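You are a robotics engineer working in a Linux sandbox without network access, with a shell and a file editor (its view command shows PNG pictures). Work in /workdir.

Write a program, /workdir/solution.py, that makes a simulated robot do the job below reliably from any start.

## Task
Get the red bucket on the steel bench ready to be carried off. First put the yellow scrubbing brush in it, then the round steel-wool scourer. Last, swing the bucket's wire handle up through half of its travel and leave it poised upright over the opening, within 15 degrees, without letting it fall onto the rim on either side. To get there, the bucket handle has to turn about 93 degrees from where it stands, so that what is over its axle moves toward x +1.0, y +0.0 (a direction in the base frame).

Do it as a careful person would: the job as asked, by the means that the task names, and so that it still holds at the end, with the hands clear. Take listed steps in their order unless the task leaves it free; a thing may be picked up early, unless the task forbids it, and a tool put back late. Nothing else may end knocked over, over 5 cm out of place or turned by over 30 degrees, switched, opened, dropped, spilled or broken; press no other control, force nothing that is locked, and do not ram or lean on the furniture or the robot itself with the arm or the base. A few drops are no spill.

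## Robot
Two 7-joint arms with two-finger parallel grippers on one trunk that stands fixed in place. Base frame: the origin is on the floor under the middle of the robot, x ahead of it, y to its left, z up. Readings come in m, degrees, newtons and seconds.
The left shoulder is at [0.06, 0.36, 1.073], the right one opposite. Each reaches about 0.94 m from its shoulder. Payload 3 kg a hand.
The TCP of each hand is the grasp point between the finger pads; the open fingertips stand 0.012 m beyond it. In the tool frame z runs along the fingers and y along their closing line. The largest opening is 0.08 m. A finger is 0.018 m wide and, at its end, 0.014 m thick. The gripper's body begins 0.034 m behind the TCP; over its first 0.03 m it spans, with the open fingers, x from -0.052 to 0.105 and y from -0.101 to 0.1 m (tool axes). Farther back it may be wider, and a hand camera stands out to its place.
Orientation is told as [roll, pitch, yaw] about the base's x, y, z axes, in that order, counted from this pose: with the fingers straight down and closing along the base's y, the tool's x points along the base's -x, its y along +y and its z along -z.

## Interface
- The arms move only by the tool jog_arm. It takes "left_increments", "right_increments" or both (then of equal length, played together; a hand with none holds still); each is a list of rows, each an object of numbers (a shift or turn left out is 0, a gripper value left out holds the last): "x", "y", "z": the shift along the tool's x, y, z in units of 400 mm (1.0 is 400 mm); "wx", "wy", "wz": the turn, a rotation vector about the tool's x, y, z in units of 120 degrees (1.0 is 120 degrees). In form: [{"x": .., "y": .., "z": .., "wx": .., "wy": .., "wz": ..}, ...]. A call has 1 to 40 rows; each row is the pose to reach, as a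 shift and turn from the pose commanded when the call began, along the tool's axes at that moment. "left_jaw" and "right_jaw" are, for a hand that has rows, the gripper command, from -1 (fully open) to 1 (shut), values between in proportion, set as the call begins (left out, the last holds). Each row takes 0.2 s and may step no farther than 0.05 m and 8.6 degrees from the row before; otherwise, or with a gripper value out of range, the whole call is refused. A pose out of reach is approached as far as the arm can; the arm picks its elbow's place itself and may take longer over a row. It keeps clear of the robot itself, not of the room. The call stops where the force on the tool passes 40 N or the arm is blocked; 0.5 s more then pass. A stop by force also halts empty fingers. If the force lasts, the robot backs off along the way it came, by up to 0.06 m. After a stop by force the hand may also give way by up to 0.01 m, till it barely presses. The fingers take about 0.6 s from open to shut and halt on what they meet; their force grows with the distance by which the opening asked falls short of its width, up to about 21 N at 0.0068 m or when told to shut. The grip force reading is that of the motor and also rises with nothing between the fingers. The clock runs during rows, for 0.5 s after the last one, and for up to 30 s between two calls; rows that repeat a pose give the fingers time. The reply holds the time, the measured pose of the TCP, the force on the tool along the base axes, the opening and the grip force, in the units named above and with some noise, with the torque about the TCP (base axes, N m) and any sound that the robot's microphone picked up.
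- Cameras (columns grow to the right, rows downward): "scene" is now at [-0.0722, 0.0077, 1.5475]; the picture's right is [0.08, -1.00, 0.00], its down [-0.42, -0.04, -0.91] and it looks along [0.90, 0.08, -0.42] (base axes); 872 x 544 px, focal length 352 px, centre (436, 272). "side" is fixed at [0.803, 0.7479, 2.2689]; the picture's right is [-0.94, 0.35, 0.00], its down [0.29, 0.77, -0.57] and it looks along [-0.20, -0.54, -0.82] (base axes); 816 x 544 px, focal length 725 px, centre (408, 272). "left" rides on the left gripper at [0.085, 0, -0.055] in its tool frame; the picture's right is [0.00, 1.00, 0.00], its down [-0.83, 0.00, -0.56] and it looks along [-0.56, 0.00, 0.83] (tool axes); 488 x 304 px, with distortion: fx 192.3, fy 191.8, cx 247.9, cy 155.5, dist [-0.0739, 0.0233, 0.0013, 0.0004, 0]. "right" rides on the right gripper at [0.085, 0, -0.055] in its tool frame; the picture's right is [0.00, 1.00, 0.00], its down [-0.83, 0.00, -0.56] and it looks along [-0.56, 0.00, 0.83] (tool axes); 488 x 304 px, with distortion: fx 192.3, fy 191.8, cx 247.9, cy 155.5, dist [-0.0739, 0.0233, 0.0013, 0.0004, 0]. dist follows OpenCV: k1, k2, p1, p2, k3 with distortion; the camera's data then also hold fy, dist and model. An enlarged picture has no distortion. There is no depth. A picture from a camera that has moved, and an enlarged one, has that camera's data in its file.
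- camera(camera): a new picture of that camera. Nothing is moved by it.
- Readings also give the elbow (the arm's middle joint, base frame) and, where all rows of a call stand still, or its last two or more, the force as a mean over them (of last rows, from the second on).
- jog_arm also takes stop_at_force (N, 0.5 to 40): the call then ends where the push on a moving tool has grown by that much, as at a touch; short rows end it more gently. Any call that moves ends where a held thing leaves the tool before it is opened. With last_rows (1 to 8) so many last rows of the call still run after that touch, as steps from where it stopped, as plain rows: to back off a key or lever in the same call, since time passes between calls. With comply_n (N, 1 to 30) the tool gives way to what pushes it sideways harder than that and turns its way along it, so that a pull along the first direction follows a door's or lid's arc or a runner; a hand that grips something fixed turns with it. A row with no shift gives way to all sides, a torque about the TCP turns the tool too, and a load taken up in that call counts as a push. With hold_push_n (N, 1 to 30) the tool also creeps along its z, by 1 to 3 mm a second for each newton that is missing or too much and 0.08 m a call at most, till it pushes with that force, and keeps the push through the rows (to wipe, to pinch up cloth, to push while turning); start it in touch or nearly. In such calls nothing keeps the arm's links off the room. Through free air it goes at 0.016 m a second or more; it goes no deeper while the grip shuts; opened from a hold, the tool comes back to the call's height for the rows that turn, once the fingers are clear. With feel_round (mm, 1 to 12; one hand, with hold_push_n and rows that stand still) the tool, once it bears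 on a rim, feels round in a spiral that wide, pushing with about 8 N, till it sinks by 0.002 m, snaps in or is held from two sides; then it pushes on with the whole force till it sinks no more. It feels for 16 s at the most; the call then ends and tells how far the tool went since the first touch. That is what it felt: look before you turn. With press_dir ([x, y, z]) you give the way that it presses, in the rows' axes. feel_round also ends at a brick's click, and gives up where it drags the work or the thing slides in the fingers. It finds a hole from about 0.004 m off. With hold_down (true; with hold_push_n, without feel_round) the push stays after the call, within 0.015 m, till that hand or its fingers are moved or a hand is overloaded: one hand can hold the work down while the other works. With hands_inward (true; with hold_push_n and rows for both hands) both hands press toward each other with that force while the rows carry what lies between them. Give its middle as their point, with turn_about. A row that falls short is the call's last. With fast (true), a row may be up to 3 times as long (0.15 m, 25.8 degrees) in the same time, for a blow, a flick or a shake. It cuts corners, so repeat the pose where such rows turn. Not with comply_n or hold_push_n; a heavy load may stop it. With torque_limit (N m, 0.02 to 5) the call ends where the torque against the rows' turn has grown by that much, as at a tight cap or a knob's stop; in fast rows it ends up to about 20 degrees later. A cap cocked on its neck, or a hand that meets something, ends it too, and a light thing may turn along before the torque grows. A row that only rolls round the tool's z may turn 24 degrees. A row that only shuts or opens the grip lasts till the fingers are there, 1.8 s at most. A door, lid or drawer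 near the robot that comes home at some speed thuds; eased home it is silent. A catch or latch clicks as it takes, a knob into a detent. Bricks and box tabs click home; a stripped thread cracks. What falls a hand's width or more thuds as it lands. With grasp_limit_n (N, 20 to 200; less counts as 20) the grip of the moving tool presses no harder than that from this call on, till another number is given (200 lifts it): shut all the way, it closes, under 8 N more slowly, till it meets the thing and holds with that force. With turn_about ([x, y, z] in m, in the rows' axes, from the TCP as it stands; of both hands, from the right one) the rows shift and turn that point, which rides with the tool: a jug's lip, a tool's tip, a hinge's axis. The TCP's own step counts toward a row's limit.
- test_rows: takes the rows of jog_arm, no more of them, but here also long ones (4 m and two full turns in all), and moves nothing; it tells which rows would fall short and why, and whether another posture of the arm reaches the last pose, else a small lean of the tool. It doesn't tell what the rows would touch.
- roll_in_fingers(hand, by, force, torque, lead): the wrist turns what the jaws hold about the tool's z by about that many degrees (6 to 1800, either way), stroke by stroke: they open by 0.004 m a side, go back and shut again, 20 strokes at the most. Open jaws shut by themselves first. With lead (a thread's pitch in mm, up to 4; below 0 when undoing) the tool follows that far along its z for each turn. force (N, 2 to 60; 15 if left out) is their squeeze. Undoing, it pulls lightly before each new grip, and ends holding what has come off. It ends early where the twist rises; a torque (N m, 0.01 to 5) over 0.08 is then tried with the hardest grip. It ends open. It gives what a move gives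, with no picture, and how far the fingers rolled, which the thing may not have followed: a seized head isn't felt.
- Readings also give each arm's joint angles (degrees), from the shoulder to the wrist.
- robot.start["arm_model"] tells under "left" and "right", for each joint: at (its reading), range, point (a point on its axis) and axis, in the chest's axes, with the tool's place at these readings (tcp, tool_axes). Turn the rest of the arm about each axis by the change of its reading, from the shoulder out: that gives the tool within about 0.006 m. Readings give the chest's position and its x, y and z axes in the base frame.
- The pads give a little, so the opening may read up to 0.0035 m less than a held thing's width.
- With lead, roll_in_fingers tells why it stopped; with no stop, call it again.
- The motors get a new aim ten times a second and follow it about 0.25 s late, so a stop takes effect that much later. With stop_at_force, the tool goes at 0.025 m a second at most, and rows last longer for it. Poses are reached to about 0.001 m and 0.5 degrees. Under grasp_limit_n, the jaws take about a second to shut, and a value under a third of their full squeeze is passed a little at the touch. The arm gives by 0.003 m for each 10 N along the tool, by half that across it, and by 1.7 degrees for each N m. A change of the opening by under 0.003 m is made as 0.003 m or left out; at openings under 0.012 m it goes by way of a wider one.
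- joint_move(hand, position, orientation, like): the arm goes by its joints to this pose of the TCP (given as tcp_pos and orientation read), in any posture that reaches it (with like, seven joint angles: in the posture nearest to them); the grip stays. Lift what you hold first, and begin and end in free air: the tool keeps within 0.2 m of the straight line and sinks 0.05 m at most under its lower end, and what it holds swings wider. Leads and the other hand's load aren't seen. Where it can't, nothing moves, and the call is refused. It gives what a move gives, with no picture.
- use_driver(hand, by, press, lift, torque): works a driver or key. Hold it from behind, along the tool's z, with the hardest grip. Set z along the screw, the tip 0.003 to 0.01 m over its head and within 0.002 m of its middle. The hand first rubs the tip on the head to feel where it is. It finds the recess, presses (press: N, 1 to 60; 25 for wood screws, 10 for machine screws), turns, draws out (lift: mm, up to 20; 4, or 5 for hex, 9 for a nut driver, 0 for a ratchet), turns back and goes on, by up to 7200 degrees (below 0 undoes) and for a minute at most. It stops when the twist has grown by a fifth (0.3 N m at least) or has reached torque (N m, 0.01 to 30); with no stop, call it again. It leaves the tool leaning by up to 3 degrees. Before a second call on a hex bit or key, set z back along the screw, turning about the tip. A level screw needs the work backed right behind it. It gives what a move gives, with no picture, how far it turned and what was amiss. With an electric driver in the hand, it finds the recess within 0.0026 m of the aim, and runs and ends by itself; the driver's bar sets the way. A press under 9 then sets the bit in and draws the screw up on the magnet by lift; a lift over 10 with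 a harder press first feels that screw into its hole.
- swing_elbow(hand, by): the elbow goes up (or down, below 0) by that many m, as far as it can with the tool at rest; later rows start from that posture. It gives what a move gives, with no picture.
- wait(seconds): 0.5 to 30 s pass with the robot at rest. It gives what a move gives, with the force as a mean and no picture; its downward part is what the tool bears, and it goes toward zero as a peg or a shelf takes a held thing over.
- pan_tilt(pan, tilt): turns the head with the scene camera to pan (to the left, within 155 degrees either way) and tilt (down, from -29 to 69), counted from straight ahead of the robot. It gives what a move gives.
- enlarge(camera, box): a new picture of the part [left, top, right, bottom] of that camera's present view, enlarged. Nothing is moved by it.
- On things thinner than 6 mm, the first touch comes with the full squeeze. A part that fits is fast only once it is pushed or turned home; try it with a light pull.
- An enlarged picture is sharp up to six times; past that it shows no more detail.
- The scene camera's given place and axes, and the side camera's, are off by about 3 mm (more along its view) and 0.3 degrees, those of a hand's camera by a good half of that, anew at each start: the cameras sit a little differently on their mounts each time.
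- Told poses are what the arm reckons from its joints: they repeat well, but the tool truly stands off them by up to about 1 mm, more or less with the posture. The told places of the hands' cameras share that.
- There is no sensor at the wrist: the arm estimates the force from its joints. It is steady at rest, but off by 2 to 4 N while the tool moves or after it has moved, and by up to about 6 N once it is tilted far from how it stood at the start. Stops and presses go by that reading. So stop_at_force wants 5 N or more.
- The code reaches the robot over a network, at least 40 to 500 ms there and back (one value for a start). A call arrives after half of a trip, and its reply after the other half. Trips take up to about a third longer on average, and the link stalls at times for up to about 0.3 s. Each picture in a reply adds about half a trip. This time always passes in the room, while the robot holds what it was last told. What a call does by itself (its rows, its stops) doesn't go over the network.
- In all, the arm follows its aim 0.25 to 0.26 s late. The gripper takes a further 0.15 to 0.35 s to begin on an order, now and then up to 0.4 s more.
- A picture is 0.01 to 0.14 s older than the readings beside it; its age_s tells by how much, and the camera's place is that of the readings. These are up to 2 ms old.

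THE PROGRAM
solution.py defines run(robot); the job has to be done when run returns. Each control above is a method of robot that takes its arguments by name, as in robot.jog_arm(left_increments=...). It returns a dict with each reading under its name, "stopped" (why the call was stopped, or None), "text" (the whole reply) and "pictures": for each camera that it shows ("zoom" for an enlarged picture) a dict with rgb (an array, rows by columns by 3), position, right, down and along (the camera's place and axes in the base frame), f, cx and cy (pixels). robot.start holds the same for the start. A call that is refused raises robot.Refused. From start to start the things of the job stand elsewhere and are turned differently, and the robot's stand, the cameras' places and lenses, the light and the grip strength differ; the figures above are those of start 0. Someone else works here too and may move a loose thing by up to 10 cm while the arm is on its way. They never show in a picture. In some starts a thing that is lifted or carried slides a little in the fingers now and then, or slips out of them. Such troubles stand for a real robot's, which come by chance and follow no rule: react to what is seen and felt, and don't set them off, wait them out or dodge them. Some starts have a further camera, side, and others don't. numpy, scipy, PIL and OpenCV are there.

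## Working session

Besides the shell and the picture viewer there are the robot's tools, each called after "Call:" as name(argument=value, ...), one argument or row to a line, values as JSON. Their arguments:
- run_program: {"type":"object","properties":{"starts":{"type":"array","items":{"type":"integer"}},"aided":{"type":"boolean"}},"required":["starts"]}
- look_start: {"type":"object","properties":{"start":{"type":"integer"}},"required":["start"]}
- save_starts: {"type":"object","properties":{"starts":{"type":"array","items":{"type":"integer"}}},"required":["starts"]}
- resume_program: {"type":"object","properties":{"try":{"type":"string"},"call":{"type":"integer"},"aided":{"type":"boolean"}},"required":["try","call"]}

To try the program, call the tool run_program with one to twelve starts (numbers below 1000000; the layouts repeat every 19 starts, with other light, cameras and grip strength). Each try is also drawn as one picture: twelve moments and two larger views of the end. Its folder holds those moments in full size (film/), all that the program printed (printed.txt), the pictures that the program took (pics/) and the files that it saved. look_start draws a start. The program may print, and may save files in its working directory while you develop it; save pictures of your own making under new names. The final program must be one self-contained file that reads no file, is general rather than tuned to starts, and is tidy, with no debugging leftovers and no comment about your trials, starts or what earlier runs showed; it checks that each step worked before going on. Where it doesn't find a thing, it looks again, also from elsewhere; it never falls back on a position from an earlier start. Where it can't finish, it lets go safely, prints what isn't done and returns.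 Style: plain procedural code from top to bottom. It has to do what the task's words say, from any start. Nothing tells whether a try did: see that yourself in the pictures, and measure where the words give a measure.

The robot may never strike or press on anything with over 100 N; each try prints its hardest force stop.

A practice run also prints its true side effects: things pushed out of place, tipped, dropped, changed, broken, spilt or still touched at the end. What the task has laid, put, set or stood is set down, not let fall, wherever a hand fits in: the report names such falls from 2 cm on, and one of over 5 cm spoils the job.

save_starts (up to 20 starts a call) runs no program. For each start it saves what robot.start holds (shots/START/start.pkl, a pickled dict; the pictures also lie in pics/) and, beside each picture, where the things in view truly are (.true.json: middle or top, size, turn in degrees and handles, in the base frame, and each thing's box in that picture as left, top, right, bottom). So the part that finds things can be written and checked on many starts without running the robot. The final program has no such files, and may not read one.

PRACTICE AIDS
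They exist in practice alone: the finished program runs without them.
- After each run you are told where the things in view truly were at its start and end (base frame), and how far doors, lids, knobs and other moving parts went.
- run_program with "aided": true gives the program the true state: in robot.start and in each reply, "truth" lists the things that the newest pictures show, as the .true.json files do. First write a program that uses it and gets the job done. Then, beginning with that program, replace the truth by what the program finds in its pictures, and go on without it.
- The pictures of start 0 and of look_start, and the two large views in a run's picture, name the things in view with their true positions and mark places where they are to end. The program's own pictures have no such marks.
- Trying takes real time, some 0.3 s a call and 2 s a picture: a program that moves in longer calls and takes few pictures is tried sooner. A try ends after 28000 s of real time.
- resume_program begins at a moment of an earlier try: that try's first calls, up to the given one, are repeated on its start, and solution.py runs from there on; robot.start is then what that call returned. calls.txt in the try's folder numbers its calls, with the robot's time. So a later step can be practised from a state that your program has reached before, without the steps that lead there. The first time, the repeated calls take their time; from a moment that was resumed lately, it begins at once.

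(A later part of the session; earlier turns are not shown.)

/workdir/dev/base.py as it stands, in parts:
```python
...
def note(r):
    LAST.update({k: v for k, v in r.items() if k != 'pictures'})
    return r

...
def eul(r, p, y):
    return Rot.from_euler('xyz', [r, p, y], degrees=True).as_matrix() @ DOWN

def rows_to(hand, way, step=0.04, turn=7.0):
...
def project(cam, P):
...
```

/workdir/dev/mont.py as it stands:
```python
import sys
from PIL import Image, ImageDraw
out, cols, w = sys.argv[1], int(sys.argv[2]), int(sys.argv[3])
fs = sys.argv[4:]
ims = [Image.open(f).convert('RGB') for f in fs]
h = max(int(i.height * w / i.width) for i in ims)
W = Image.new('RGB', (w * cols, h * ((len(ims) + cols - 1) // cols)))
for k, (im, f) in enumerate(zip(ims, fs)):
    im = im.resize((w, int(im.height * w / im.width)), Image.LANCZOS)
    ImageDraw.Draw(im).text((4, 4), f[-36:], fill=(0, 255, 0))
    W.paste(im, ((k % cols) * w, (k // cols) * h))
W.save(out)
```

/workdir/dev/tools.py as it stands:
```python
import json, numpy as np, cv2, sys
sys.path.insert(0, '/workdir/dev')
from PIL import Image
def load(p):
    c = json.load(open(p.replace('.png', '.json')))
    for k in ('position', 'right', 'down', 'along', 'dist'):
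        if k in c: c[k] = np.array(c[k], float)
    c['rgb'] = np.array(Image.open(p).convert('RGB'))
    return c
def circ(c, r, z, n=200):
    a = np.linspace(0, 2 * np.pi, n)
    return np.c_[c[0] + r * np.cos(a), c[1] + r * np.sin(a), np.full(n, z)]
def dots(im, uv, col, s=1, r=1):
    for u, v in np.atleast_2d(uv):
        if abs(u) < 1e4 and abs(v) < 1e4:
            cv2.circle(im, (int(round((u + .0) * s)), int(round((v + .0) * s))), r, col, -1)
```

Call:
run_program(
  starts=[0],
)

```text
start 0: the program ran to its end; ended at 32 s after 22 calls; force stops 0; side effects: none; picture: runs/004_start0/film.png
truly, at the start (base frame, m): scrubbing brush middle [0.69, -0.424, 0.897], turned -126.0 degrees; bucket middle [0.705, 0.099, 0.987], turned -90.0 degrees; steel scourer middle [0.591, 0.31, 0.872], turned -58.0 degrees; bucket handle middle [0.572, 0.099, 1.093], turned to 93.0 degrees (shut 93.0, open -93.0)
truly, at the end (base frame, m): scrubbing brush middle [0.69, -0.424, 0.897], turned -126.0 degrees; bucket middle [0.705, 0.099, 0.987], turned -90.0 degrees; steel scourer middle [0.591, 0.31, 0.872], turned -58.0 degrees; bucket handle middle [0.572, 0.099, 1.093], turned to 93.0 degrees (shut 93.0, open -93.0)
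truly, parts that move: bucket handle turns from 93 (shut) to -93 (open) degrees: 93 at the start, 93 to 93 on the way, 93 at the end
left at [0.2992 0.5004 1.4002] [-0.  -0.1 -0.1] err [-0.0008  0.0004  0.0002] F [0.1, -0.9, -0.8] w 0.0801 q [26.4, -45.9, -23.8, 101.8, -19.6, 120.1, -0.8] stop None
right at [ 0.5499 -0.1205  1.3202] [ 0.3  0.  90.3] err [-0.0001 -0.0005  0.0002] F [-1.1, -0.5, 0.9] w 0.0801 q [33.2, 1.8, -7.4, 79.3, 0.3, 99.2, -64.4] stop None
right at [ 0.5503 -0.1194  1.3192] [ 0.  -0.3 -0.4] err [ 0.0003  0.0006 -0.0008] F [-1.1, -2.1, 0.9] w 0.0801 q [32.7, 1.3, -6.6, 80.1, 0.0, 98.3, 26.5] stop None
solution.py:99: UserWarning: Gimbal lock detected. Setting third angle to zero since it is not possible to uniquely determine all angles.
  go(robot, 'right', [([0.5, 0.0, 1.35], eul(90, 0, 0) @ Rot.from_euler('z', 90, degrees=True).as_matrix())])
right at [ 4.9920e-01 -1.0000e-03  1.3512e+00] [90.2 90.   0. ] err [-0.0008 -0.001   0.0012] F [1.9, 0.5, 2.3] w 0.0801 q [33.1, -15.8, -8.4, 121.1, 94.9, 65.3, 73.1] stop None
time_s: 26.8
left_tcp_pos: [0.2992, 0.5003, 1.4002]
left_orientation: [0.0, -0.1, 0.0]
left_ft_force: [0.8, -1.7, 1.7]
left_ft_torque: [0.28, -0.01, -0.24]
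left_width: 0.0801
left_finger_force: 0.1
left_joint angles: [26.3, -45.9, -23.8, 101.8, -19.6, 120.1, -0.9]
left_elbow: [-0.0819, 0.467, 1.347]
right_tcp_pos: [0.4495, -0.4508, 1.3001]
right_orientation: [-0.1, -0.1, 0.1]
right_ft_force: [-0.1, 0.0, 1.4]
right_ft_torque: [0.01, -0.16, 0.23]
right_width: 0.0801
right_finger_force: 0.0
right_joint angles: [-14.1, -26.0, 0.7, 111.2, 0.2, 94.6, -13.5]
right_elbow: [-0.002, -0.343, 1.3928]
chest position: [0.0001, -0.0, 1.0731]
chest axes: [[1.0, -0.0001, -0.0001], [0.0001, 1.0, 0.0], [0.0001, 0.0, 1.0]]
head pan, tilt: [4.8, 25.1]
time_s: 29.4
left_tcp_pos: [0.5504, 0.1191, 1.32]
left_orientation: [0.0, 0.0, -90.0]
left_ft_force: [-0.3, -1.3, 2.9]
left_ft_torque: [0.06, -0.01, -0.12]
left_width: 0.0801
left_finger_force: 0.1
left_joint angles: [27.2, 1.6, -1.1, 79.5, 0.0, 98.9, -63.8]
left_elbow: [0.1419, 0.319, 1.3869]
right_tcp_pos: [0.4496, -0.45, 1.2999]
right_orientation: [-0.1, -0.1, 0.1]
right_ft_force: [0.5, -1.5, 1.2]
right_ft_torque: [0.12, -0.19, 0.22]
right_width: 0.0801
right_finger_force: 0.0
right_joint angles: [-14.0, -26.0, 0.8, 111.3, 0.2, 94.6, -13.3]
right_elbow: [-0.002, -0.343, 1.3928]
chest position: [0.0002, -0.0001, 1.0731]
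chest axes: [[1.0, -0.0002, 0.0], [0.0002, 1.0, 0.0001], [0.0, -0.0001, 1.0]]
head pan, tilt: [4.8, 25.1]
```

```bash
cd /workdir; ls runs/004_start0; python3 dev/mont.py viz/a.png 3 620 $(ls runs/004_start0/pics/*zoom.png | head -6)
```

```text
arm.pkl
calls.txt
film
film.png
pics
printed.txt
solution.py
```

View /workdir/viz/a.png

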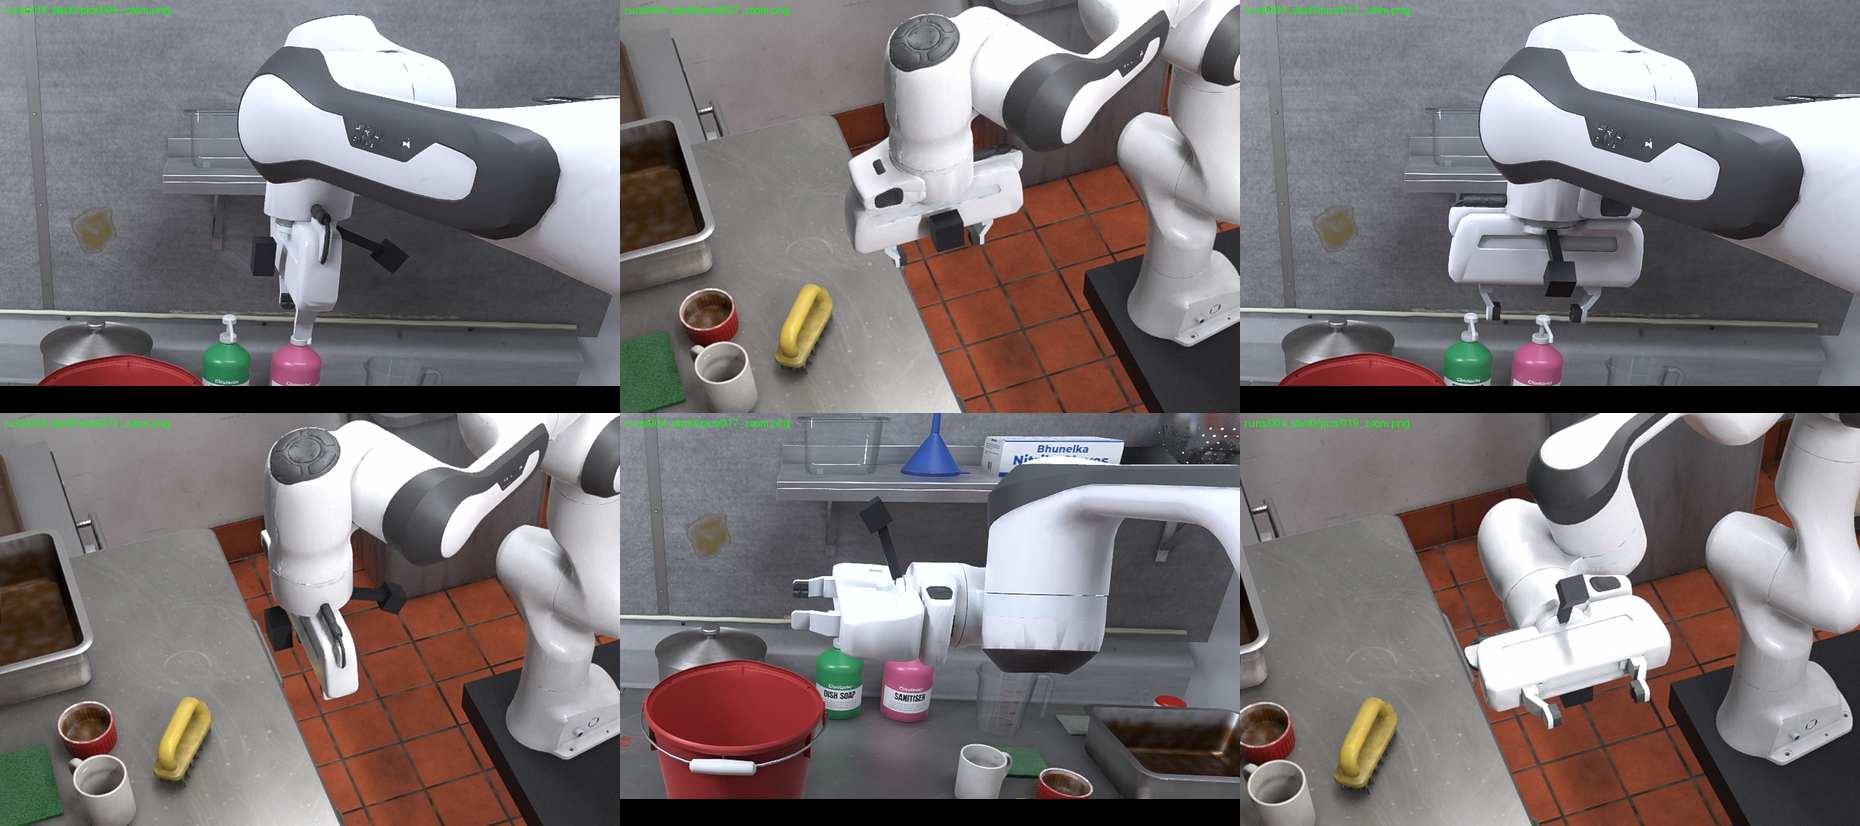

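```bash
cd /workdir; cat > dev/kin.py <<'EOF'
import numpy as np

def unit(v):
    v = np.asarray(v, float)
    return v / np.linalg.norm(v, axis=-1, keepdims=True)

def turn(axis, angle):
    """Rotation matrices about one unit axis by an array of angles (radians)."""
    x, y, z = axis
    K = np.array([[0, -z, y], [z, 0, -x], [-y, x, 0]])
    a = np.asarray(angle, float)[..., None, None]
    return np.eye(3) + np.sin(a) * K + (1 - np.cos(a)) * (K @ K)

def ball_line(a, b, ra, rb, n):
    return np.c_[np.linspace(a, b, n), np.linspace(ra, rb, n)]

def hand_balls(opening):
    balls = [[x * (1.0 if abs(y) > 0.06 else 1.6), y, z, 0.011]
             for x in (-0.011, 0.011) for y in np.linspace(-0.092, 0.092, 11) for z in (-0.045, -0.063, -0.081, -0.099)]
    balls += [[0, y, -0.122, 0.022] for y in np.linspace(-0.085, 0.085, 8)]
    balls += [[0, y, -0.145, 0.022] for y in (-0.08, -0.055, 0.055, 0.08)]
    balls += [[0.084, 0, -0.055, 0.025], [0.06, 0, -0.075, 0.012], [0.04, 0, -0.09, 0.012]]
    balls += [[-0.041, y, z, 0.013] for y in (-0.01, 0.01) for z in (-0.055, -0.075)]
    for s in (-1, 1):
        balls += [[0, s * (opening / 2 + d), z, r] for d, z, r in ((0.007, 0.004, 0.009), (0.009, -0.008, 0.01), (0.014, -0.022, 0.012))]
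    return np.array(balls)

def arm_of(start, hand):
    m = start['arm_model'][hand]
    chest, axes = np.array(start['chest position']), np.array(start['chest axes'])
    point, axis = np.array(m['point']) @ axes + chest, unit(np.array(m['axis']) @ axes)
    tcp, tool = np.array(m['tcp']) @ axes + chest, (np.array(m['tool_axes']) @ axes).T
    U, _, Vt = np.linalg.svd(tool)
    tool = U @ Vt
    side = 1.0 if hand == 'right' else -1.0
    shoulder, elbow, wrist = point[0], point[3], point[4]
    fore, inner, back = side * axis[4], side * axis[5], -tool[:, 2]
    up = unit(side * np.cross(fore, inner))
    links = [
        (2, ball_line(shoulder, point[2], 0.085, 0.065, 6)),
        (3, ball_line(elbow - 0.045 * axis[3], elbow + 0.045 * axis[3], 0.07, 0.07, 3)),
        (3, ball_line(wrist - 0.39 * fore, wrist - 0.2 * fore, 0.064, 0.058, 7)),
        (4, ball_line(wrist - 0.2 * fore + 0.02 * inner, wrist - 0.15 * fore + 0.05 * inner, 0.056, 0.046, 3)),
        (4, np.vstack([ball_line(wrist - 0.15 * fore + 0.07 * inner + s * up, wrist - 0.03 * fore + 0.095 * inner + s * up, 0.028, 0.028, 6) for s in (-0.018, 0.018)])),
        (4, ball_line(wrist + 0.045 * inner, wrist + 0.085 * inner, 0.052, 0.05, 3)),
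        (5, ball_line(wrist - 0.008 * inner, wrist + 0.02 * inner, 0.05, 0.05, 2)),
        (5, ball_line(wrist, tcp + 0.207 * back, 0.05, 0.048, 4)),
        (5, ball_line(tcp + 0.14 * back, tcp + 0.25 * back, 0.046, 0.048, 6)),
    ]
    return dict(hand=hand, at=np.radians(m['at']), limits=np.radians(m['range']), point=point, axis=axis,
                tcp=tcp, tool=tool, links=links, side=side)

def chain(arm, q):
    """Per joint, the rigid motion (R, t) of its link away from the model's own posture."""
    q = np.atleast_2d(q)
    R, t = np.broadcast_to(np.eye(3), (len(q), 3, 3)), np.zeros((len(q), 3))
    Rs, ts = [], []
    for j in range(7):
        Rj = turn(arm['axis'][j], q[:, j] - arm['at'][j])
        t = t + np.einsum('nij,nj->ni', R, arm['point'][j] - Rj @ arm['point'][j])
        R = R @ Rj
        Rs.append(R)
        ts.append(t)
    return np.array(Rs), np.array(ts)

def forward(arm, q):
    Rs, ts = chain(arm, q)
    return Rs[6] @ arm['tcp'] + ts[6], Rs[6] @ arm['tool']

def body(arm, q, tool_balls):
    Rs, ts = chain(arm, q)
    parts = arm['links'] + [(6, np.c_[tool_balls[:, :3] @ arm['tool'].T + arm['tcp'], tool_balls[:, 3]])]
    centres = np.concatenate([b[:, :3] @ Rs[j].transpose(0, 2, 1) + ts[j][:, None] for j, b in parts], 1)
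    return centres, np.concatenate([b[:, 3] for _, b in parts])
EOF
python3 - <<'EOF'
import sys,pickle; sys.path.insert(0,'dev')
from tools import *; from base import *; from kin import *
s=pickle.load(open('shots/0/start.pkl','rb'))
log=pickle.load(open('runs/004_start0/arm.pkl','rb'))
for k,(hand,L,c) in enumerate(log):
    arm=arm_of(s,hand); q=np.radians(L[hand+'_joint angles'])
    p,R=forward(arm,q); print(np.round(p[0]-L[hand+'_tcp_pos'],4))
    C,r=body(arm,q,hand_balls(0.08)); C=C[0]
    im=c['rgb'].copy(); m=np.zeros(im.shape[:2],np.uint8)
    for P,rr in zip(C,r):
        d=(P-c['position'])@c['along']
        if d<0.15: continue
        u=project(c,P); cv2.circle(m,(int(u[0]),int(u[1])),int(round(c['f']*rr/d)),255,-1)
    cs,_=cv2.findContours(m,cv2.RETR_LIST,cv2.CHAIN_APPROX_NONE); cv2.drawContours(im,cs,-1,(0,255,0),2)
    Image.fromarray(im).save(f'viz/t{k}.png')
EOF
python3 dev/mont.py viz/a.png 3 620 viz/t0.png viz/t1.png viz/t3.png viz/t4.png viz/t5.png viz/t7.png
```

```text
[ 0.0007 -0.0002 -0.0003]
[ 0.0007 -0.0002 -0.0003]
[-0.0001 -0.      0.0005]
[-0.0001 -0.      0.0005]
[ 0.0005  0.0002 -0.0005]
[ 0.0005  0.0002 -0.0005]
[-0.      0.0005  0.0006]
[-0.      0.0005  0.0006]
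```

View /workdir/viz/a.png

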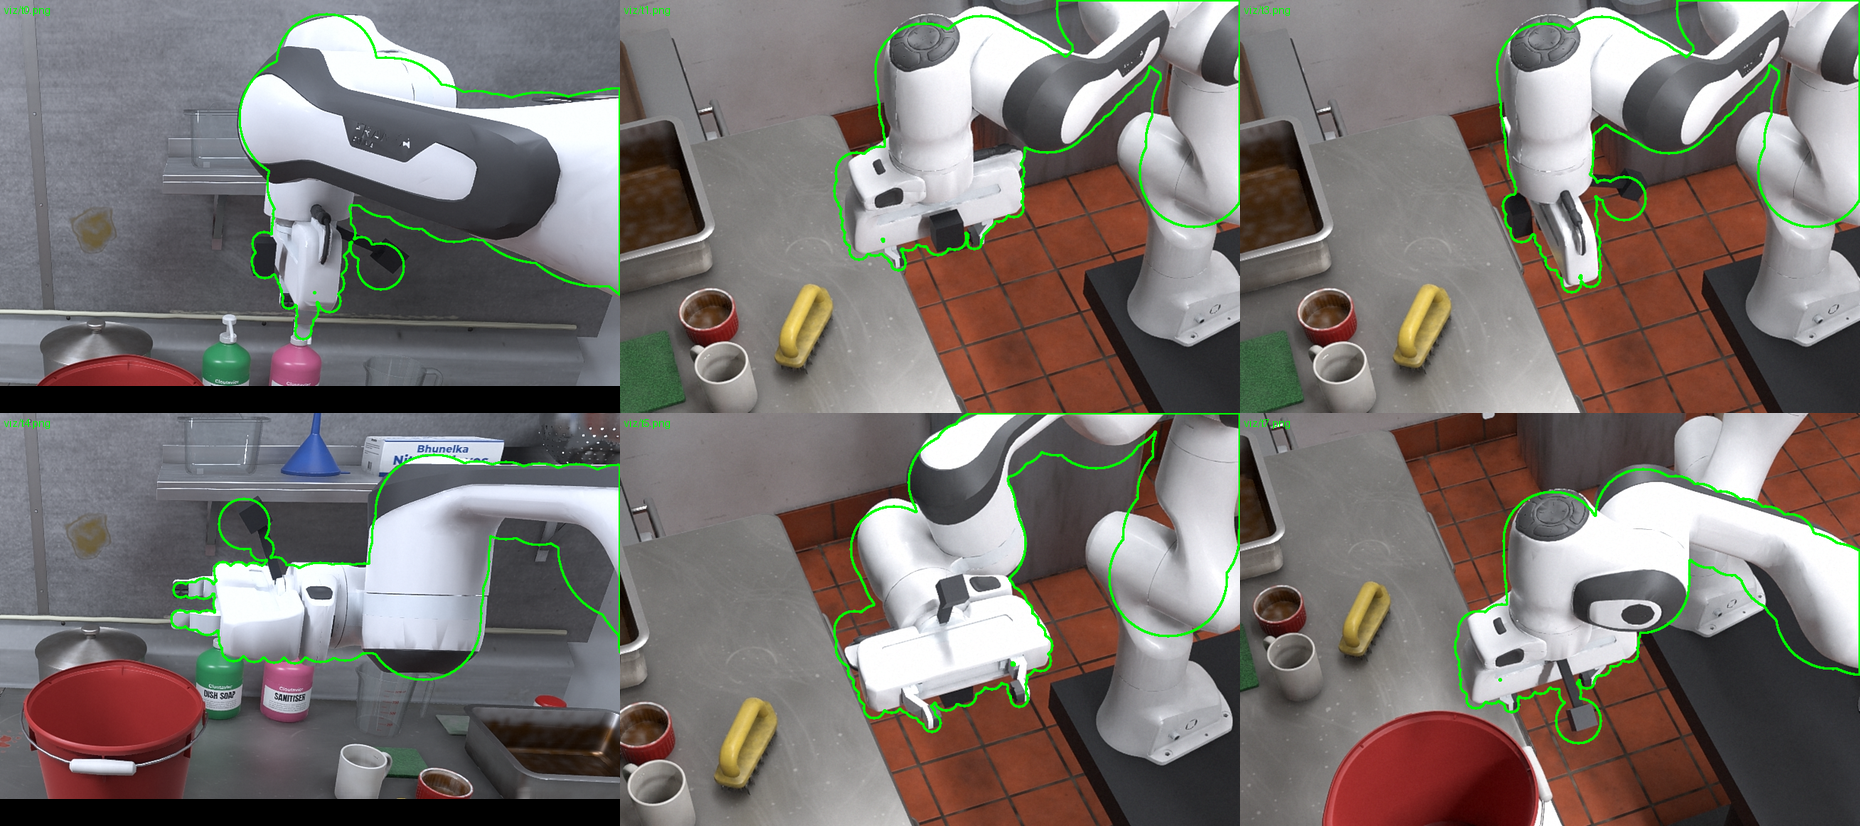

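```bash
cd /workdir; cat >> dev/kin.py <<'EOF'

from scipy.spatial.transform import Rotation as Rot
def solve(arm, p, R, q, swivel=None, steps=3):
    """Joint angles near q for each pose, and how far each misses it."""
    for k in range(steps + 1):
        Rs, ts = chain(arm, q)
        tcp, tool = Rs[6] @ arm['tcp'] + ts[6], Rs[6] @ arm['tool']
        miss = np.c_[p - tcp, 0.3 * Rot.from_matrix(R @ tool.transpose(0, 2, 1)).as_rotvec()]
        if k == steps:
            return q, np.linalg.norm(miss, axis=1)
        axes = np.einsum('jnab,jb->nja', Rs, arm['axis'])
        points = np.einsum('jnab,jb->nja', Rs, arm['point']) + ts.transpose(1, 0, 2)
        J = np.concatenate([np.cross(axes, tcp[:, None] - points), 0.3 * axes], 2)
        if swivel is not None:
            tip = np.cross(axes, axes[:, 3:4])[:, :, 2:] * (np.arange(7) < 3)[:, None]
            J = np.concatenate([J, 0.2 * arm['side'] * tip], 2)
            miss = np.c_[miss, 0.2 * (swivel - arm['side'] * axes[:, 3, 2])]
        JJ = J.transpose(0, 2, 1) @ J + 2e-5 * np.eye(J.shape[2])
        dq = (J @ np.linalg.solve(JJ, miss[..., None]))[..., 0]
        q = q + dq * np.minimum(1, 0.5 / (np.abs(dq).max(1, keepdims=True) + 1e-9))
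        q[:, 3] = np.maximum(q[:, 3], np.radians(31))
EOF
python3 - <<'EOF'
import sys,pickle; sys.path.insert(0,'dev')
from base import *; from kin import *
import base
np.set_printoptions(precision=1,suppress=True)
s=pickle.load(open('shots/0/start.pkl','rb')); note(s)
def sim(hand,way):
    arm=arm_of(s,hand); q=arm['at'][None].copy()
    for p,R in rows_to(hand,way,0.01,2): q,m=solve(arm,p[None],R[None],q)
    print(np.degrees(q[0]),m*1000, chain(arm,q)[0][3,0]@arm['axis'][3]*100)
def sw(hand,q):
    arm=arm_of(s,hand); print(np.array(q),'      ',chain(arm,np.radians(q))[0][3,0]@arm['axis'][3]*100)
R=eul(0,0,54)
sim('right',[([0.55,-0.42,1.3],R),([0.69,-0.424,1.02],R)]); sw('right',[25.9,20.5,-35.5,103.0,13.6,60.8,-68.6])
sim('right',[([0.55,-0.42,1.3],R),([0.69,-0.424,1.02],R),([0.69,-0.424,.94],R),([0.69,-0.424,1.25],R)]); sw('right',[21.9,19.1,-36.5,70.0,11.5,94.4,-66.2])
R=eul(0,0,30)
sim('left',[([0.5,0.35,1.3],R),([0.591,0.31,1.0],R)]); sw('left',[14.6,2.3,-9.3,127,0.8,50.7,34.8])
sim('left',[([0.5,0.35,1.3],R),([0.591,0.31,1.0],R),([0.591,0.31,.877],R)]); sw('left',[16.8,15.4,-11.2,130.8,5.4,34.1,31.5])
sim('left',[([0.655,0.099,1.3],eul(0,-15,0))]); sw('left',[22.7,10.6,3.2,75.1,-6.9,81.0,26.0])
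sim('left',[([0.3,0.5,1.4],eul(0,0,0))]); sw('left',[26.4,-45.9,-23.8,101.8,-19.6,120.1,-0.8])
EOF
```

```text
[ 26.   20.7 -35.5 102.9  13.6  60.7 -68.5] [0.] [ 13.2  97.  -20.5]
[ 25.9  20.5 -35.5 103.   13.6  60.8 -68.6]        [ 13.4  97.  -20.3]
[ 23.1  19.  -37.6  70.8  11.5  93.8 -66.2] [0.] [ 22.   95.5 -19.9]
[ 21.9  19.1 -36.5  70.   11.5  94.4 -66.2]        [ 22.2  95.5 -19.5]
[ 17.4   2.4 -12.1 126.8   0.6  50.9  34.9] [0.] [ 9.3 99.6  0.9]
[ 14.6   2.3  -9.3 127.    0.8  50.7  34.8]        [ 9.3 99.6  0.7]
[ 16.6  15.5 -11.  130.8   5.2  34.1  31.7] [0.] [10.5 99.3  5.1]
[ 16.8  15.4 -11.2 130.8   5.4  34.1  31.5]        [10.4 99.3  5.2]
[24.2 10.5  1.7 75.3 -6.9 80.7 26.1] [0.] [43.5 90.  -0.5]
[22.7 10.6  3.2 75.1 -6.9 81.  26. ]        [43.6 90.  -1. ]
[ 26.8 -46.  -23.9 101.7 -19.7 120.2  -0.5] [0.] [ 16.1  94.3 -29.2]
[ 26.4 -45.9 -23.8 101.8 -19.6 120.1  -0.8]        [ 15.5  94.4 -29. ]
```

```bash
cd /workdir; cat > dev/p1_head.py <<'EOF'
"""Put the brush and then the scourer into the bucket, and stand the bucket's handle upright."""
import warnings

import cv2
import numpy as np
from scipy.optimize import least_squares
from scipy.spatial.transform import Rotation as Rot

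# Sizes of the things, in metres. Heights count from the bench top.
RIM_HEIGHT = 0.265
RIM_RADIUS = 0.138
FLOOR_HEIGHT = 0.004
PIVOT_HEIGHT = 0.245
BAIL_RADIUS = 0.146
BAIL_AT_REST = np.radians(93)
GRIP_RADIUS = 0.0105
BRUSH_GRASP_HEIGHT = 0.075
SCOURER_RADIUS = 0.036
SCOURER_HEIGHT = 0.035
CLUTTER_HEIGHT = 0.1

JAW_SPAN = 0.08
UP = np.array([0.0, 0.0, 1.0])
FINGERS_DOWN = np.diag([-1.0, 1.0, -1.0])


# ---------------------------------------------------------------- geometry

def unit(v):
    v = np.asarray(v, float)
    return v / np.linalg.norm(v, axis=-1, keepdims=True)


def level(angle):
    """The level unit vector that points at this angle from x."""
    return np.stack([np.cos(angle), np.sin(angle), 0 * angle], -1)


def turn(axis, angle):
    """Rotation matrices about one unit axis, by an angle or an array of angles."""
    x, y, z = axis
    cross = np.array([[0, -z, y], [z, 0, -x], [-y, x, 0]])
    angle = np.asarray(angle, float)[..., None, None]
    return np.eye(3) + np.sin(angle) * cross + (1 - np.cos(angle)) * (cross @ cross)


def attitude(heading, ahead, aside, yaw):
    """Tool axes: fingers down and turned by yaw, then leaning ahead and aside of the heading."""
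    return (turn(UP, heading) @ turn((0, -1, 0), ahead) @ turn((1, 0, 0), aside)
            @ turn(UP, yaw) @ FINGERS_DOWN)


def ball_line(a, b, radius_a, radius_b, count):
    """Balls (x, y, z, radius) along a line."""
    return np.c_[np.linspace(a, b, count), np.linspace(radius_a, radius_b, count)]


def placed(balls, position, axes):
    return np.c_[balls[:, :3] @ axes.T + position, balls[:, 3]]


# ---------------------------------------------------------------- the arms

def hand_balls(opening):
    """The gripper, its camera and its fingers as balls in the tool frame; the pads come last."""
    balls = [[x * (1.0 if abs(y) > 0.06 else 1.6), y, z, 0.011] for x in (-0.011, 0.011)
             for y in np.linspace(-0.092, 0.092, 11) for z in (-0.045, -0.063, -0.081, -0.099)]
    balls += [[0, y, -0.122, 0.024] for y in np.linspace(-0.085, 0.085, 8)]
    balls += [[0, y, -0.145, 0.024] for y in (-0.08, -0.055, 0.055, 0.08)]
    balls += [[0.084, 0, -0.055, 0.024], [0.06, 0, -0.075, 0.012], [0.04, 0, -0.09, 0.012]]
    balls += [[-0.041, y, z, 0.013] for y in (-0.01, 0.01) for z in (-0.055, -0.075)]
    for out, z, radius in ((0.014, -0.022, 0.012), (0.009, -0.008, 0.01), (0.007, 0.004, 0.008)):
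        balls += [[0, side * (opening / 2 + out), z, radius] for side in (-1, 1)]
    return np.array(balls)


def arm_of(start, hand):
    """Joint axes and link balls of one arm in the base frame, at the model's own posture."""
    model = start["arm_model"][hand]
    chest, axes = np.array(start["chest position"]), np.array(start["chest axes"])
    point, axis = np.array(model["point"]) @ axes + chest, unit(np.array(model["axis"]) @ axes)
    tcp = np.array(model["tcp"]) @ axes + chest
    tool = Rot.from_matrix((np.array(model["tool_axes"]) @ axes).T).as_matrix()
    side = 1.0 if hand == "right" else -1.0
    elbow, wrist = point[3], point[4]
    fore, inner, back = side * axis[4], side * axis[5], -tool[:, 2]
    links = [
        (2, ball_line(point[0], point[2], 0.085, 0.07, 6)),
        (3, ball_line(elbow - 0.045 * axis[3], elbow + 0.045 * axis[3], 0.07, 0.07, 3)),
        (3, ball_line(wrist - 0.39 * fore, wrist - 0.22 * fore, 0.064, 0.059, 7)),
        (4, ball_line(wrist - 0.2 * fore + 0.01 * inner, wrist + 0.065 * inner, 0.056, 0.05, 10)),
        (4, ball_line(wrist - 0.16 * fore + 0.06 * inner, wrist + 0.085 * inner, 0.04, 0.05, 8)),
        (5, ball_line(wrist - 0.008 * inner, wrist + 0.04 * inner, 0.051, 0.052, 4)),
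        (5, ball_line(wrist, tcp + 0.207 * back, 0.05, 0.048, 5)),
        (5, ball_line(tcp + 0.14 * back, tcp + 0.25 * back, 0.046, 0.05, 6)),
    ]
    return {"hand": hand, "side": side, "at": np.radians(model["at"]), "limits": np.radians(model["range"]),
            "point": point, "axis": axis, "tcp": tcp, "tool": tool, "links": links}


def chain(arm, q):
    """For each joint and posture, the turn and shift of its link from the model's own posture."""
    axes, shift = np.eye(3)[None], np.zeros(3)
    turns, shifts = [], []
    for j in range(7):
        own = turn(arm["axis"][j], q[:, j] - arm["at"][j])
        shift = shift + (axes @ (arm["point"][j] - own @ arm["point"][j])[..., None])[..., 0]
        axes = axes @ own
        turns.append(axes)
        shifts.append(shift)
    return np.array(turns), np.array(shifts)


def tool_pose(arm, q):
    turns, shifts = chain(arm, q)
    return turns[6] @ arm["tcp"] + shifts[6], turns[6] @ arm["tool"]


def arm_balls(arm, q, tool_balls):
    """Centres (posture, ball, xyz) and radii of the whole arm; the tool's balls come last."""
    turns, shifts = chain(arm, q)
    parts = arm["links"] + [(6, placed(tool_balls, arm["tcp"], arm["tool"]))]
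    centres = [balls[:, :3] @ turns[j].transpose(0, 2, 1) + shifts[j][:, None] for j, balls in parts]
    return np.concatenate(centres, 1), np.concatenate([balls[:, 3] for _, balls in parts])


def solve(arm, positions, axes, q, steps, swivel=None):
    """The postures that least motion leads to from q, and how far they miss their poses.

    swivel, if given, is how far the elbow's axis is to be tipped out of the level.
    """
    for step in range(steps + 1):
        turns, shifts = chain(arm, q)
        tcp, tool = turns[6] @ arm["tcp"] + shifts[6], turns[6] @ arm["tool"]
        miss = np.c_[positions - tcp, 0.3 * Rot.from_matrix(axes @ tool.transpose(0, 2, 1)).as_rotvec()]
        if step == steps:
            return q, np.linalg.norm(miss, axis=1)
        spins = np.einsum("jnab,jb->nja", turns, arm["axis"])
        points = np.einsum("jnab,jb->nja", turns, arm["point"]) + shifts.transpose(1, 0, 2)
        effect = np.concatenate([np.cross(spins, tcp[:, None] - points), 0.3 * spins], 2)
        if swivel is not None:
            tipping = np.cross(spins, spins[:, 3:4])[:, :, 2:] * (np.arange(7) < 3)[:, None]
            effect = np.concatenate([effect, 0.2 * arm["side"] * tipping], 2)
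            miss = np.c_[miss, 0.2 * (swivel - arm["side"] * spins[:, 3, 2])]
        square = effect.transpose(0, 2, 1) @ effect + 2e-5 * np.eye(effect.shape[2])
        change = (effect @ np.linalg.solve(square, miss[..., None]))[..., 0]
        q = q + change * np.minimum(1, 0.5 / (np.abs(change).max(1, keepdims=True) + 1e-9))
        q[:, 3] = np.maximum(q[:, 3], np.radians(31))


def postures_for(arm, positions, axes, swivel):
    """Elbow-up postures for these poses."""
    reach = positions - arm["point"][0]
    q = np.tile(np.radians([0.0, 30, 0, 85, 0, 70, 0]), (len(positions), 1))
    q[:, 0] = arm["side"] * np.arctan2(reach[:, 1], reach[:, 0])
    rest = tool_pose(arm, q)[1].transpose(0, 2, 1) @ axes
    q[:, 6] = arm["side"] * np.arctan2(rest[:, 1, 0] - rest[:, 0, 1], rest[:, 0, 0] + rest[:, 1, 1])
    q = solve(arm, positions, axes, q, 9, swivel)[0]
    middle = arm["limits"].mean(1)
    return (q - middle + np.pi) % (2 * np.pi) - np.pi + middle


# ---------------------------------------------------------------- planning

def gaps(centres, radii, bucket, with_bail=True):
    """The distance of each ball from the bench top, and from the bucket."""
    offset = centres - bucket["foot"]
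    out, z = np.hypot(offset[..., 0], offset[..., 1]), offset[..., 2]
    wall_z = np.clip(z, 0, RIM_HEIGHT - 0.007)
    wall = np.hypot(out - 0.102 - 0.108 * wall_z, z - wall_z) - 0.002
    lip = np.hypot(out - RIM_RADIUS + 0.005, z - RIM_HEIGHT + 0.006) - 0.007
    nearest = np.minimum(wall, lip)
    if with_bail:
        bail = np.hypot(out - BAIL_RADIUS, z - PIVOT_HEIGHT + 0.005) - GRIP_RADIUS
        nearest = np.minimum(nearest, bail)
    return z - radii, nearest - radii


def faults(arm, q, tool_balls, bucket, margin, with_bail=True):
    """By how much each posture comes too near the bucket, the bench or a joint's end."""
    centres, radii = arm_balls(arm, q, tool_balls)
    bench, pail = gaps(centres, radii, bucket, with_bail)
    links = len(radii) - len(tool_balls)
    room = np.minimum(q - arm["limits"][:, 0], arm["limits"][:, 1] - q).min(1)
    return (np.maximum(margin - pail.min(1), 0)
            + np.maximum(0.004 - bench.min(1), 0)
            + np.maximum(CLUTTER_HEIGHT + 0.01 - bench[:, :links].min(1), 0)
            + 0.05 * np.maximum(np.radians(6) - room, 0)
            + 0.05 * np.maximum(np.radians(38) - q[:, 3], 0))


def follow(arm, positions, axes, q, order):
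    """Postures along tracks (track, pose, ...) walked in this order from q, and the worst misses."""
    postures, worst = np.zeros(positions.shape[:2] + (7,)), 0
    for k in order:
        q, miss = solve(arm, positions[:, k], axes[:, k], q, 2)
        postures[:, k], worst = q, np.maximum(worst, miss)
    return postures, np.maximum(worst - 0.001, 0)


def search(price, low, high, first=600, rounds=12):
    """The values between low and high with the lowest price, by sampling and narrowing in."""
    random = np.random.default_rng(0)
    low, high = np.array(low, float), np.array(high, float)
    values = random.uniform(low, high, (first, len(low)))
    prices = price(values)
    for spread in np.geomspace(0.15, 0.01, rounds):
        keep = np.argsort(prices)[:15]
        varied = np.repeat(values[keep], 10, 0)
        changed = random.random(varied.shape) < 0.6
        varied = np.clip(varied + changed * random.normal(0, spread, varied.shape) * (high - low), low, high)
        values, prices = np.vstack([values[keep], varied]), np.r_[prices[keep], price(varied)]
    return values[[np.argmin(prices)]]


def best_track(arm, shape, low, high, tool_balls, bucket, margin, with_bail=True):
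    """The cheapest clear track of a family.

    shape(values) gives the positions, axes and price of one track for each row of values.
    The elbow's swivel is searched along with them.
    """
    def judge(values):
        positions, axes, price = shape(values[:, :-1])
        count, length = positions.shape[:2]
        q = postures_for(arm, positions[:, -1], axes[:, -1], values[:, -1])
        q, miss = follow(arm, positions, axes, q, range(length - 1, -1, -1))
        fault = faults(arm, q.reshape(-1, 7), tool_balls, bucket, margin, with_bail).reshape(count, length)
        fault = fault.max(1) + fault.mean(1) + miss
        return price + 0.02 * values[:, -1] ** 2 + 20 * fault, fault, positions, axes, q

    best = search(lambda values: judge(values)[0], list(low) + [-0.6], list(high) + [0.6])
    return dict(zip(("price", "fault", "positions", "axes", "q"), (x[0] for x in judge(best))))


def heading_to(arm, point):
    return np.arctan2(*(point - arm["point"][0])[1::-1])


def plan_lowering(arm, load, bucket):
    """A track from over the rim to as deep in the bucket as the arm and its load have room."""
    heading = heading_to(arm, bucket["foot"])
    tool_balls = np.vstack([hand_balls(0.06), load])
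    part = np.linspace(0, 1, 9)

    def shape(values):
        along, across, height, ahead, aside, yaw, top_along, top_across, top_ahead, bend = values.T[..., None]
        eased = part + bend * part * (1 - part)
        axes = attitude(heading, top_ahead + (ahead - top_ahead) * eased, aside, yaw)
        hang = (tool_balls[:, 3] - axes[:, 0, 2] @ tool_balls[:, :3].T).max(1, keepdims=True)
        top = RIM_HEIGHT + 0.03 + hang
        positions = (bucket["foot"] + (top + (height - top) * part)[..., None] * UP
                     + (top_along + (along - top_along) * part)[..., None] * level(heading)
                     + (top_across + (across - top_across) * part)[..., None] * level(heading + np.pi / 2))
        ends = load[:, :3] @ axes[:, -1].transpose(0, 2, 1) + positions[:, -1:] - bucket["foot"]
        outside = np.maximum(np.hypot(ends[..., 0], ends[..., 1]) + load[:, 3] - 0.11, 0).max(1)
        return positions, axes, ends[..., 2].mean(1) + 5 * outside + 0.01 * (ahead ** 2 + aside ** 2)[:, 0]

    low = [-0.08, -0.04, 0.03, -0.25, -0.4, -np.pi, -0.14, -0.05, -0.1, -0.8]
    high = [0.04, 0.04, 0.34, 0.9, 0.4, np.pi, 0.03, 0.05, 1.1, 0.8]
    return best_track(arm, shape, low, high, tool_balls, bucket, 0.012)
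EOF
cat > dev/t_plan.py <<'EOF'
import sys,pickle,json,time; sys.path.insert(0,'dev')
from p1_head import *
np.set_printoptions(precision=3,suppress=True,linewidth=200)
brush=np.vstack([ball_line((-0.07,y,z),(0.07,y,z),0.013,0.013,8) for y in(-0.019,0.019) for z in (0.04,0.062)]+[ball_line((-0.05,0,0),(0.05,0,0),0.011,0.011,5)])
sc=np.array([[0.02*np.cos(a),0.01*np.sin(a),0.003,0.018] for a in np.arange(6)*np.pi/3])
seen=set()
for i in range(19):
    s=pickle.load(open(f'shots/{i}/start.pkl','rb'))
    T={t['name']:t for t in json.load(open(f'shots/{i}/pics/000_scene.true.json'))['things']}
    b={'foot':np.array(T['bucket']['centre'][:2]+[0.855])}
    key=tuple(np.round(b['foot'],2))
    if key in seen: continue
    seen.add(key)
    for hand,load in(('right',brush),('left',sc)):
        arm=arm_of(s,hand); t0=time.time(); t=plan_lowering(arm,load,b)
        L=placed(load,t['positions'][-1],t['axes'][-1])
        tilt=lambda R:np.degrees(np.arccos(-R[2,2]))
        print(i,hand,b['foot'][:2],'D %.3f fault %.4f gap %.3f tilt %.0f->%.0f'%(np.linalg.norm((b['foot']-arm['point'][0])[:2]),t['fault'],(L[:,2]-L[:,3]).min()-0.859,tilt(t['axes'][0]),tilt(t['axes'][-1])),t['positions'][-1]-b['foot'],np.degrees(t['q'][-1]).round().astype(int),'%.1fs'%(time.time()-t0))
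EOF
python3 dev/t_plan.py
```

```text
0 right [0.705 0.099] D 0.792 fault 0.0000 gap 0.088 tilt 48->10 [-0.005  0.01   0.179] [  53   47  -29   60   26   68 -187] 0.7s
0 left [0.705 0.099] D 0.696 fault 0.0000 gap 0.099 tilt 21->10 [-0.001  0.01   0.127] [ -3  37  34  85 -30  71 -84] 0.6s
1 right [ 0.855 -0.051] D 0.853 fault 0.0000 gap 0.110 tilt 30->23 [-0.004  0.016  0.211] [  33   54  -21   45   16   59 -148] 0.7s
1 left [ 0.855 -0.051] D 0.895 fault 0.0000 gap 0.214 tilt 62->25 [-0.038  0.009  0.247] [  27   52    1   43    1   60 -178] 0.6s
2 right [0.755 0.099] D 0.833 fault 0.0000 gap 0.081 tilt 52->17 [ 0.002 -0.002  0.178] [  39   52   -9   51    3   62 -180] 0.7s
2 left [0.755 0.099] D 0.742 fault 0.0000 gap 0.078 tilt 10->13 [-0.015 -0.003  0.108] [  14   49   10   60    0   83 -152] 0.6s
3 right [0.655 0.049] D 0.722 fault 0.0000 gap 0.036 tilt 6->5 [-0.005 -0.004  0.118] [ 56  43 -32  76  23  73 100] 0.7s
3 left [0.655 0.049] D 0.671 fault 0.0000 gap 0.100 tilt 16->9 [0.003 0.01  0.128] [  1  32  34  92 -28  67 -81] 0.6s
4 right [ 0.755 -0.001] D 0.782 fault 0.0000 gap 0.060 tilt 41->10 [-0.005  0.001  0.151] [ 38  54 -28  49  33  83 104] 0.7s
4 left [ 0.755 -0.001] D 0.783 fault 0.0000 gap 0.124 tilt 27->17 [ 0.031 -0.021  0.155] [31 47 -6 62  8 55 -9] 0.6s
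5 right [0.705 0.149] D 0.822 fault 0.0000 gap 0.099 tilt 36->12 [-0.013  0.007  0.192] [  48   51  -16   49    9   70 -142] 0.7s
5 left [0.705 0.149] D 0.679 fault 0.0000 gap 0.099 tilt 16->8 [-0.002  0.01   0.127] [ -4  31  28  91 -24  67 -75] 0.6s
6 right [0.805 0.099] D 0.875 fault 0.0000 gap 0.112 tilt 43->26 [-0.004 -0.004  0.216] [  39   58  -19   38   17   59 -184] 0.7s
6 left [0.805 0.099] D 0.789 fault 0.0000 gap 0.097 tilt 15->4 [-0.002 -0.006  0.123] [  15   53    8   51   -2   74 -177] 0.6s
10 right [0.805 0.149] D 0.902 fault 0.0000 gap 0.138 tilt 51->29 [-0.023 -0.028  0.244] [  30   53   10   43  -17   57 -173] 0.7s
10 left [0.805 0.149] D 0.774 fault 0.0000 gap 0.095 tilt 24->5 [-0.005  0.005  0.121] [   2   55   28   52  -27   81 -137] 0.6s
12 right [ 0.805 -0.001] D 0.827 fault 0.0000 gap 0.093 tilt 51->15 [0.003 0.002 0.189] [  34   53  -15   46    8   67 -172] 0.8s
12 left [ 0.805 -0.001] D 0.828 fault 0.0000 gap 0.146 tilt 59->24 [ 0.031 -0.011  0.178] [  20   54   11   50  -10   53 -163] 0.7s
15 right [ 0.705 -0.001] D 0.738 fault 0.0000 gap 0.065 tilt 3->4 [0.01  0.001 0.147] [ 48  42 -29  73  24  68  60] 0.7s
15 left [ 0.705 -0.001] D 0.739 fault 0.0000 gap 0.082 tilt 16->8 [-0.009 -0.004  0.109] [  16   44   19   70   -7   72 -117] 0.7s
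16 right [0.755 0.049] D 0.806 fault 0.0000 gap 0.072 tilt 16->10 [-0.001  0.005  0.162] [  17   52   26   54  -22   69 -150] 0.7s
16 left [0.755 0.049] D 0.761 fault 0.0000 gap 0.097 tilt 33->5 [ 0.01  -0.012  0.123] [  2  53  38  61 -27  71   0] 0.7s
17 right [ 0.655 -0.001] D 0.695 fault 0.0000 gap 0.040 tilt 18->4 [0.006 0.008 0.124] [ 54  39 -30  81  19  69 -29] 0.8s
17 left [ 0.655 -0.001] D 0.696 fault 0.0000 gap 0.100 tilt 20->9 [0.    0.01  0.128] [  7  36  33  85 -29  70 -86] 0.7s
18 right [0.705 0.049] D 0.764 fault 0.0000 gap 0.045 tilt 25->5 [ 0.005 -0.001  0.129] [ 39  44 -12  67  12  66  97] 0.7s
18 left [0.705 0.049] D 0.716 fault 0.0000 gap 0.091 tilt 29->7 [ 0.    -0.015  0.118] [-11  48  52  81 -32  66 -30] 0.7s
```

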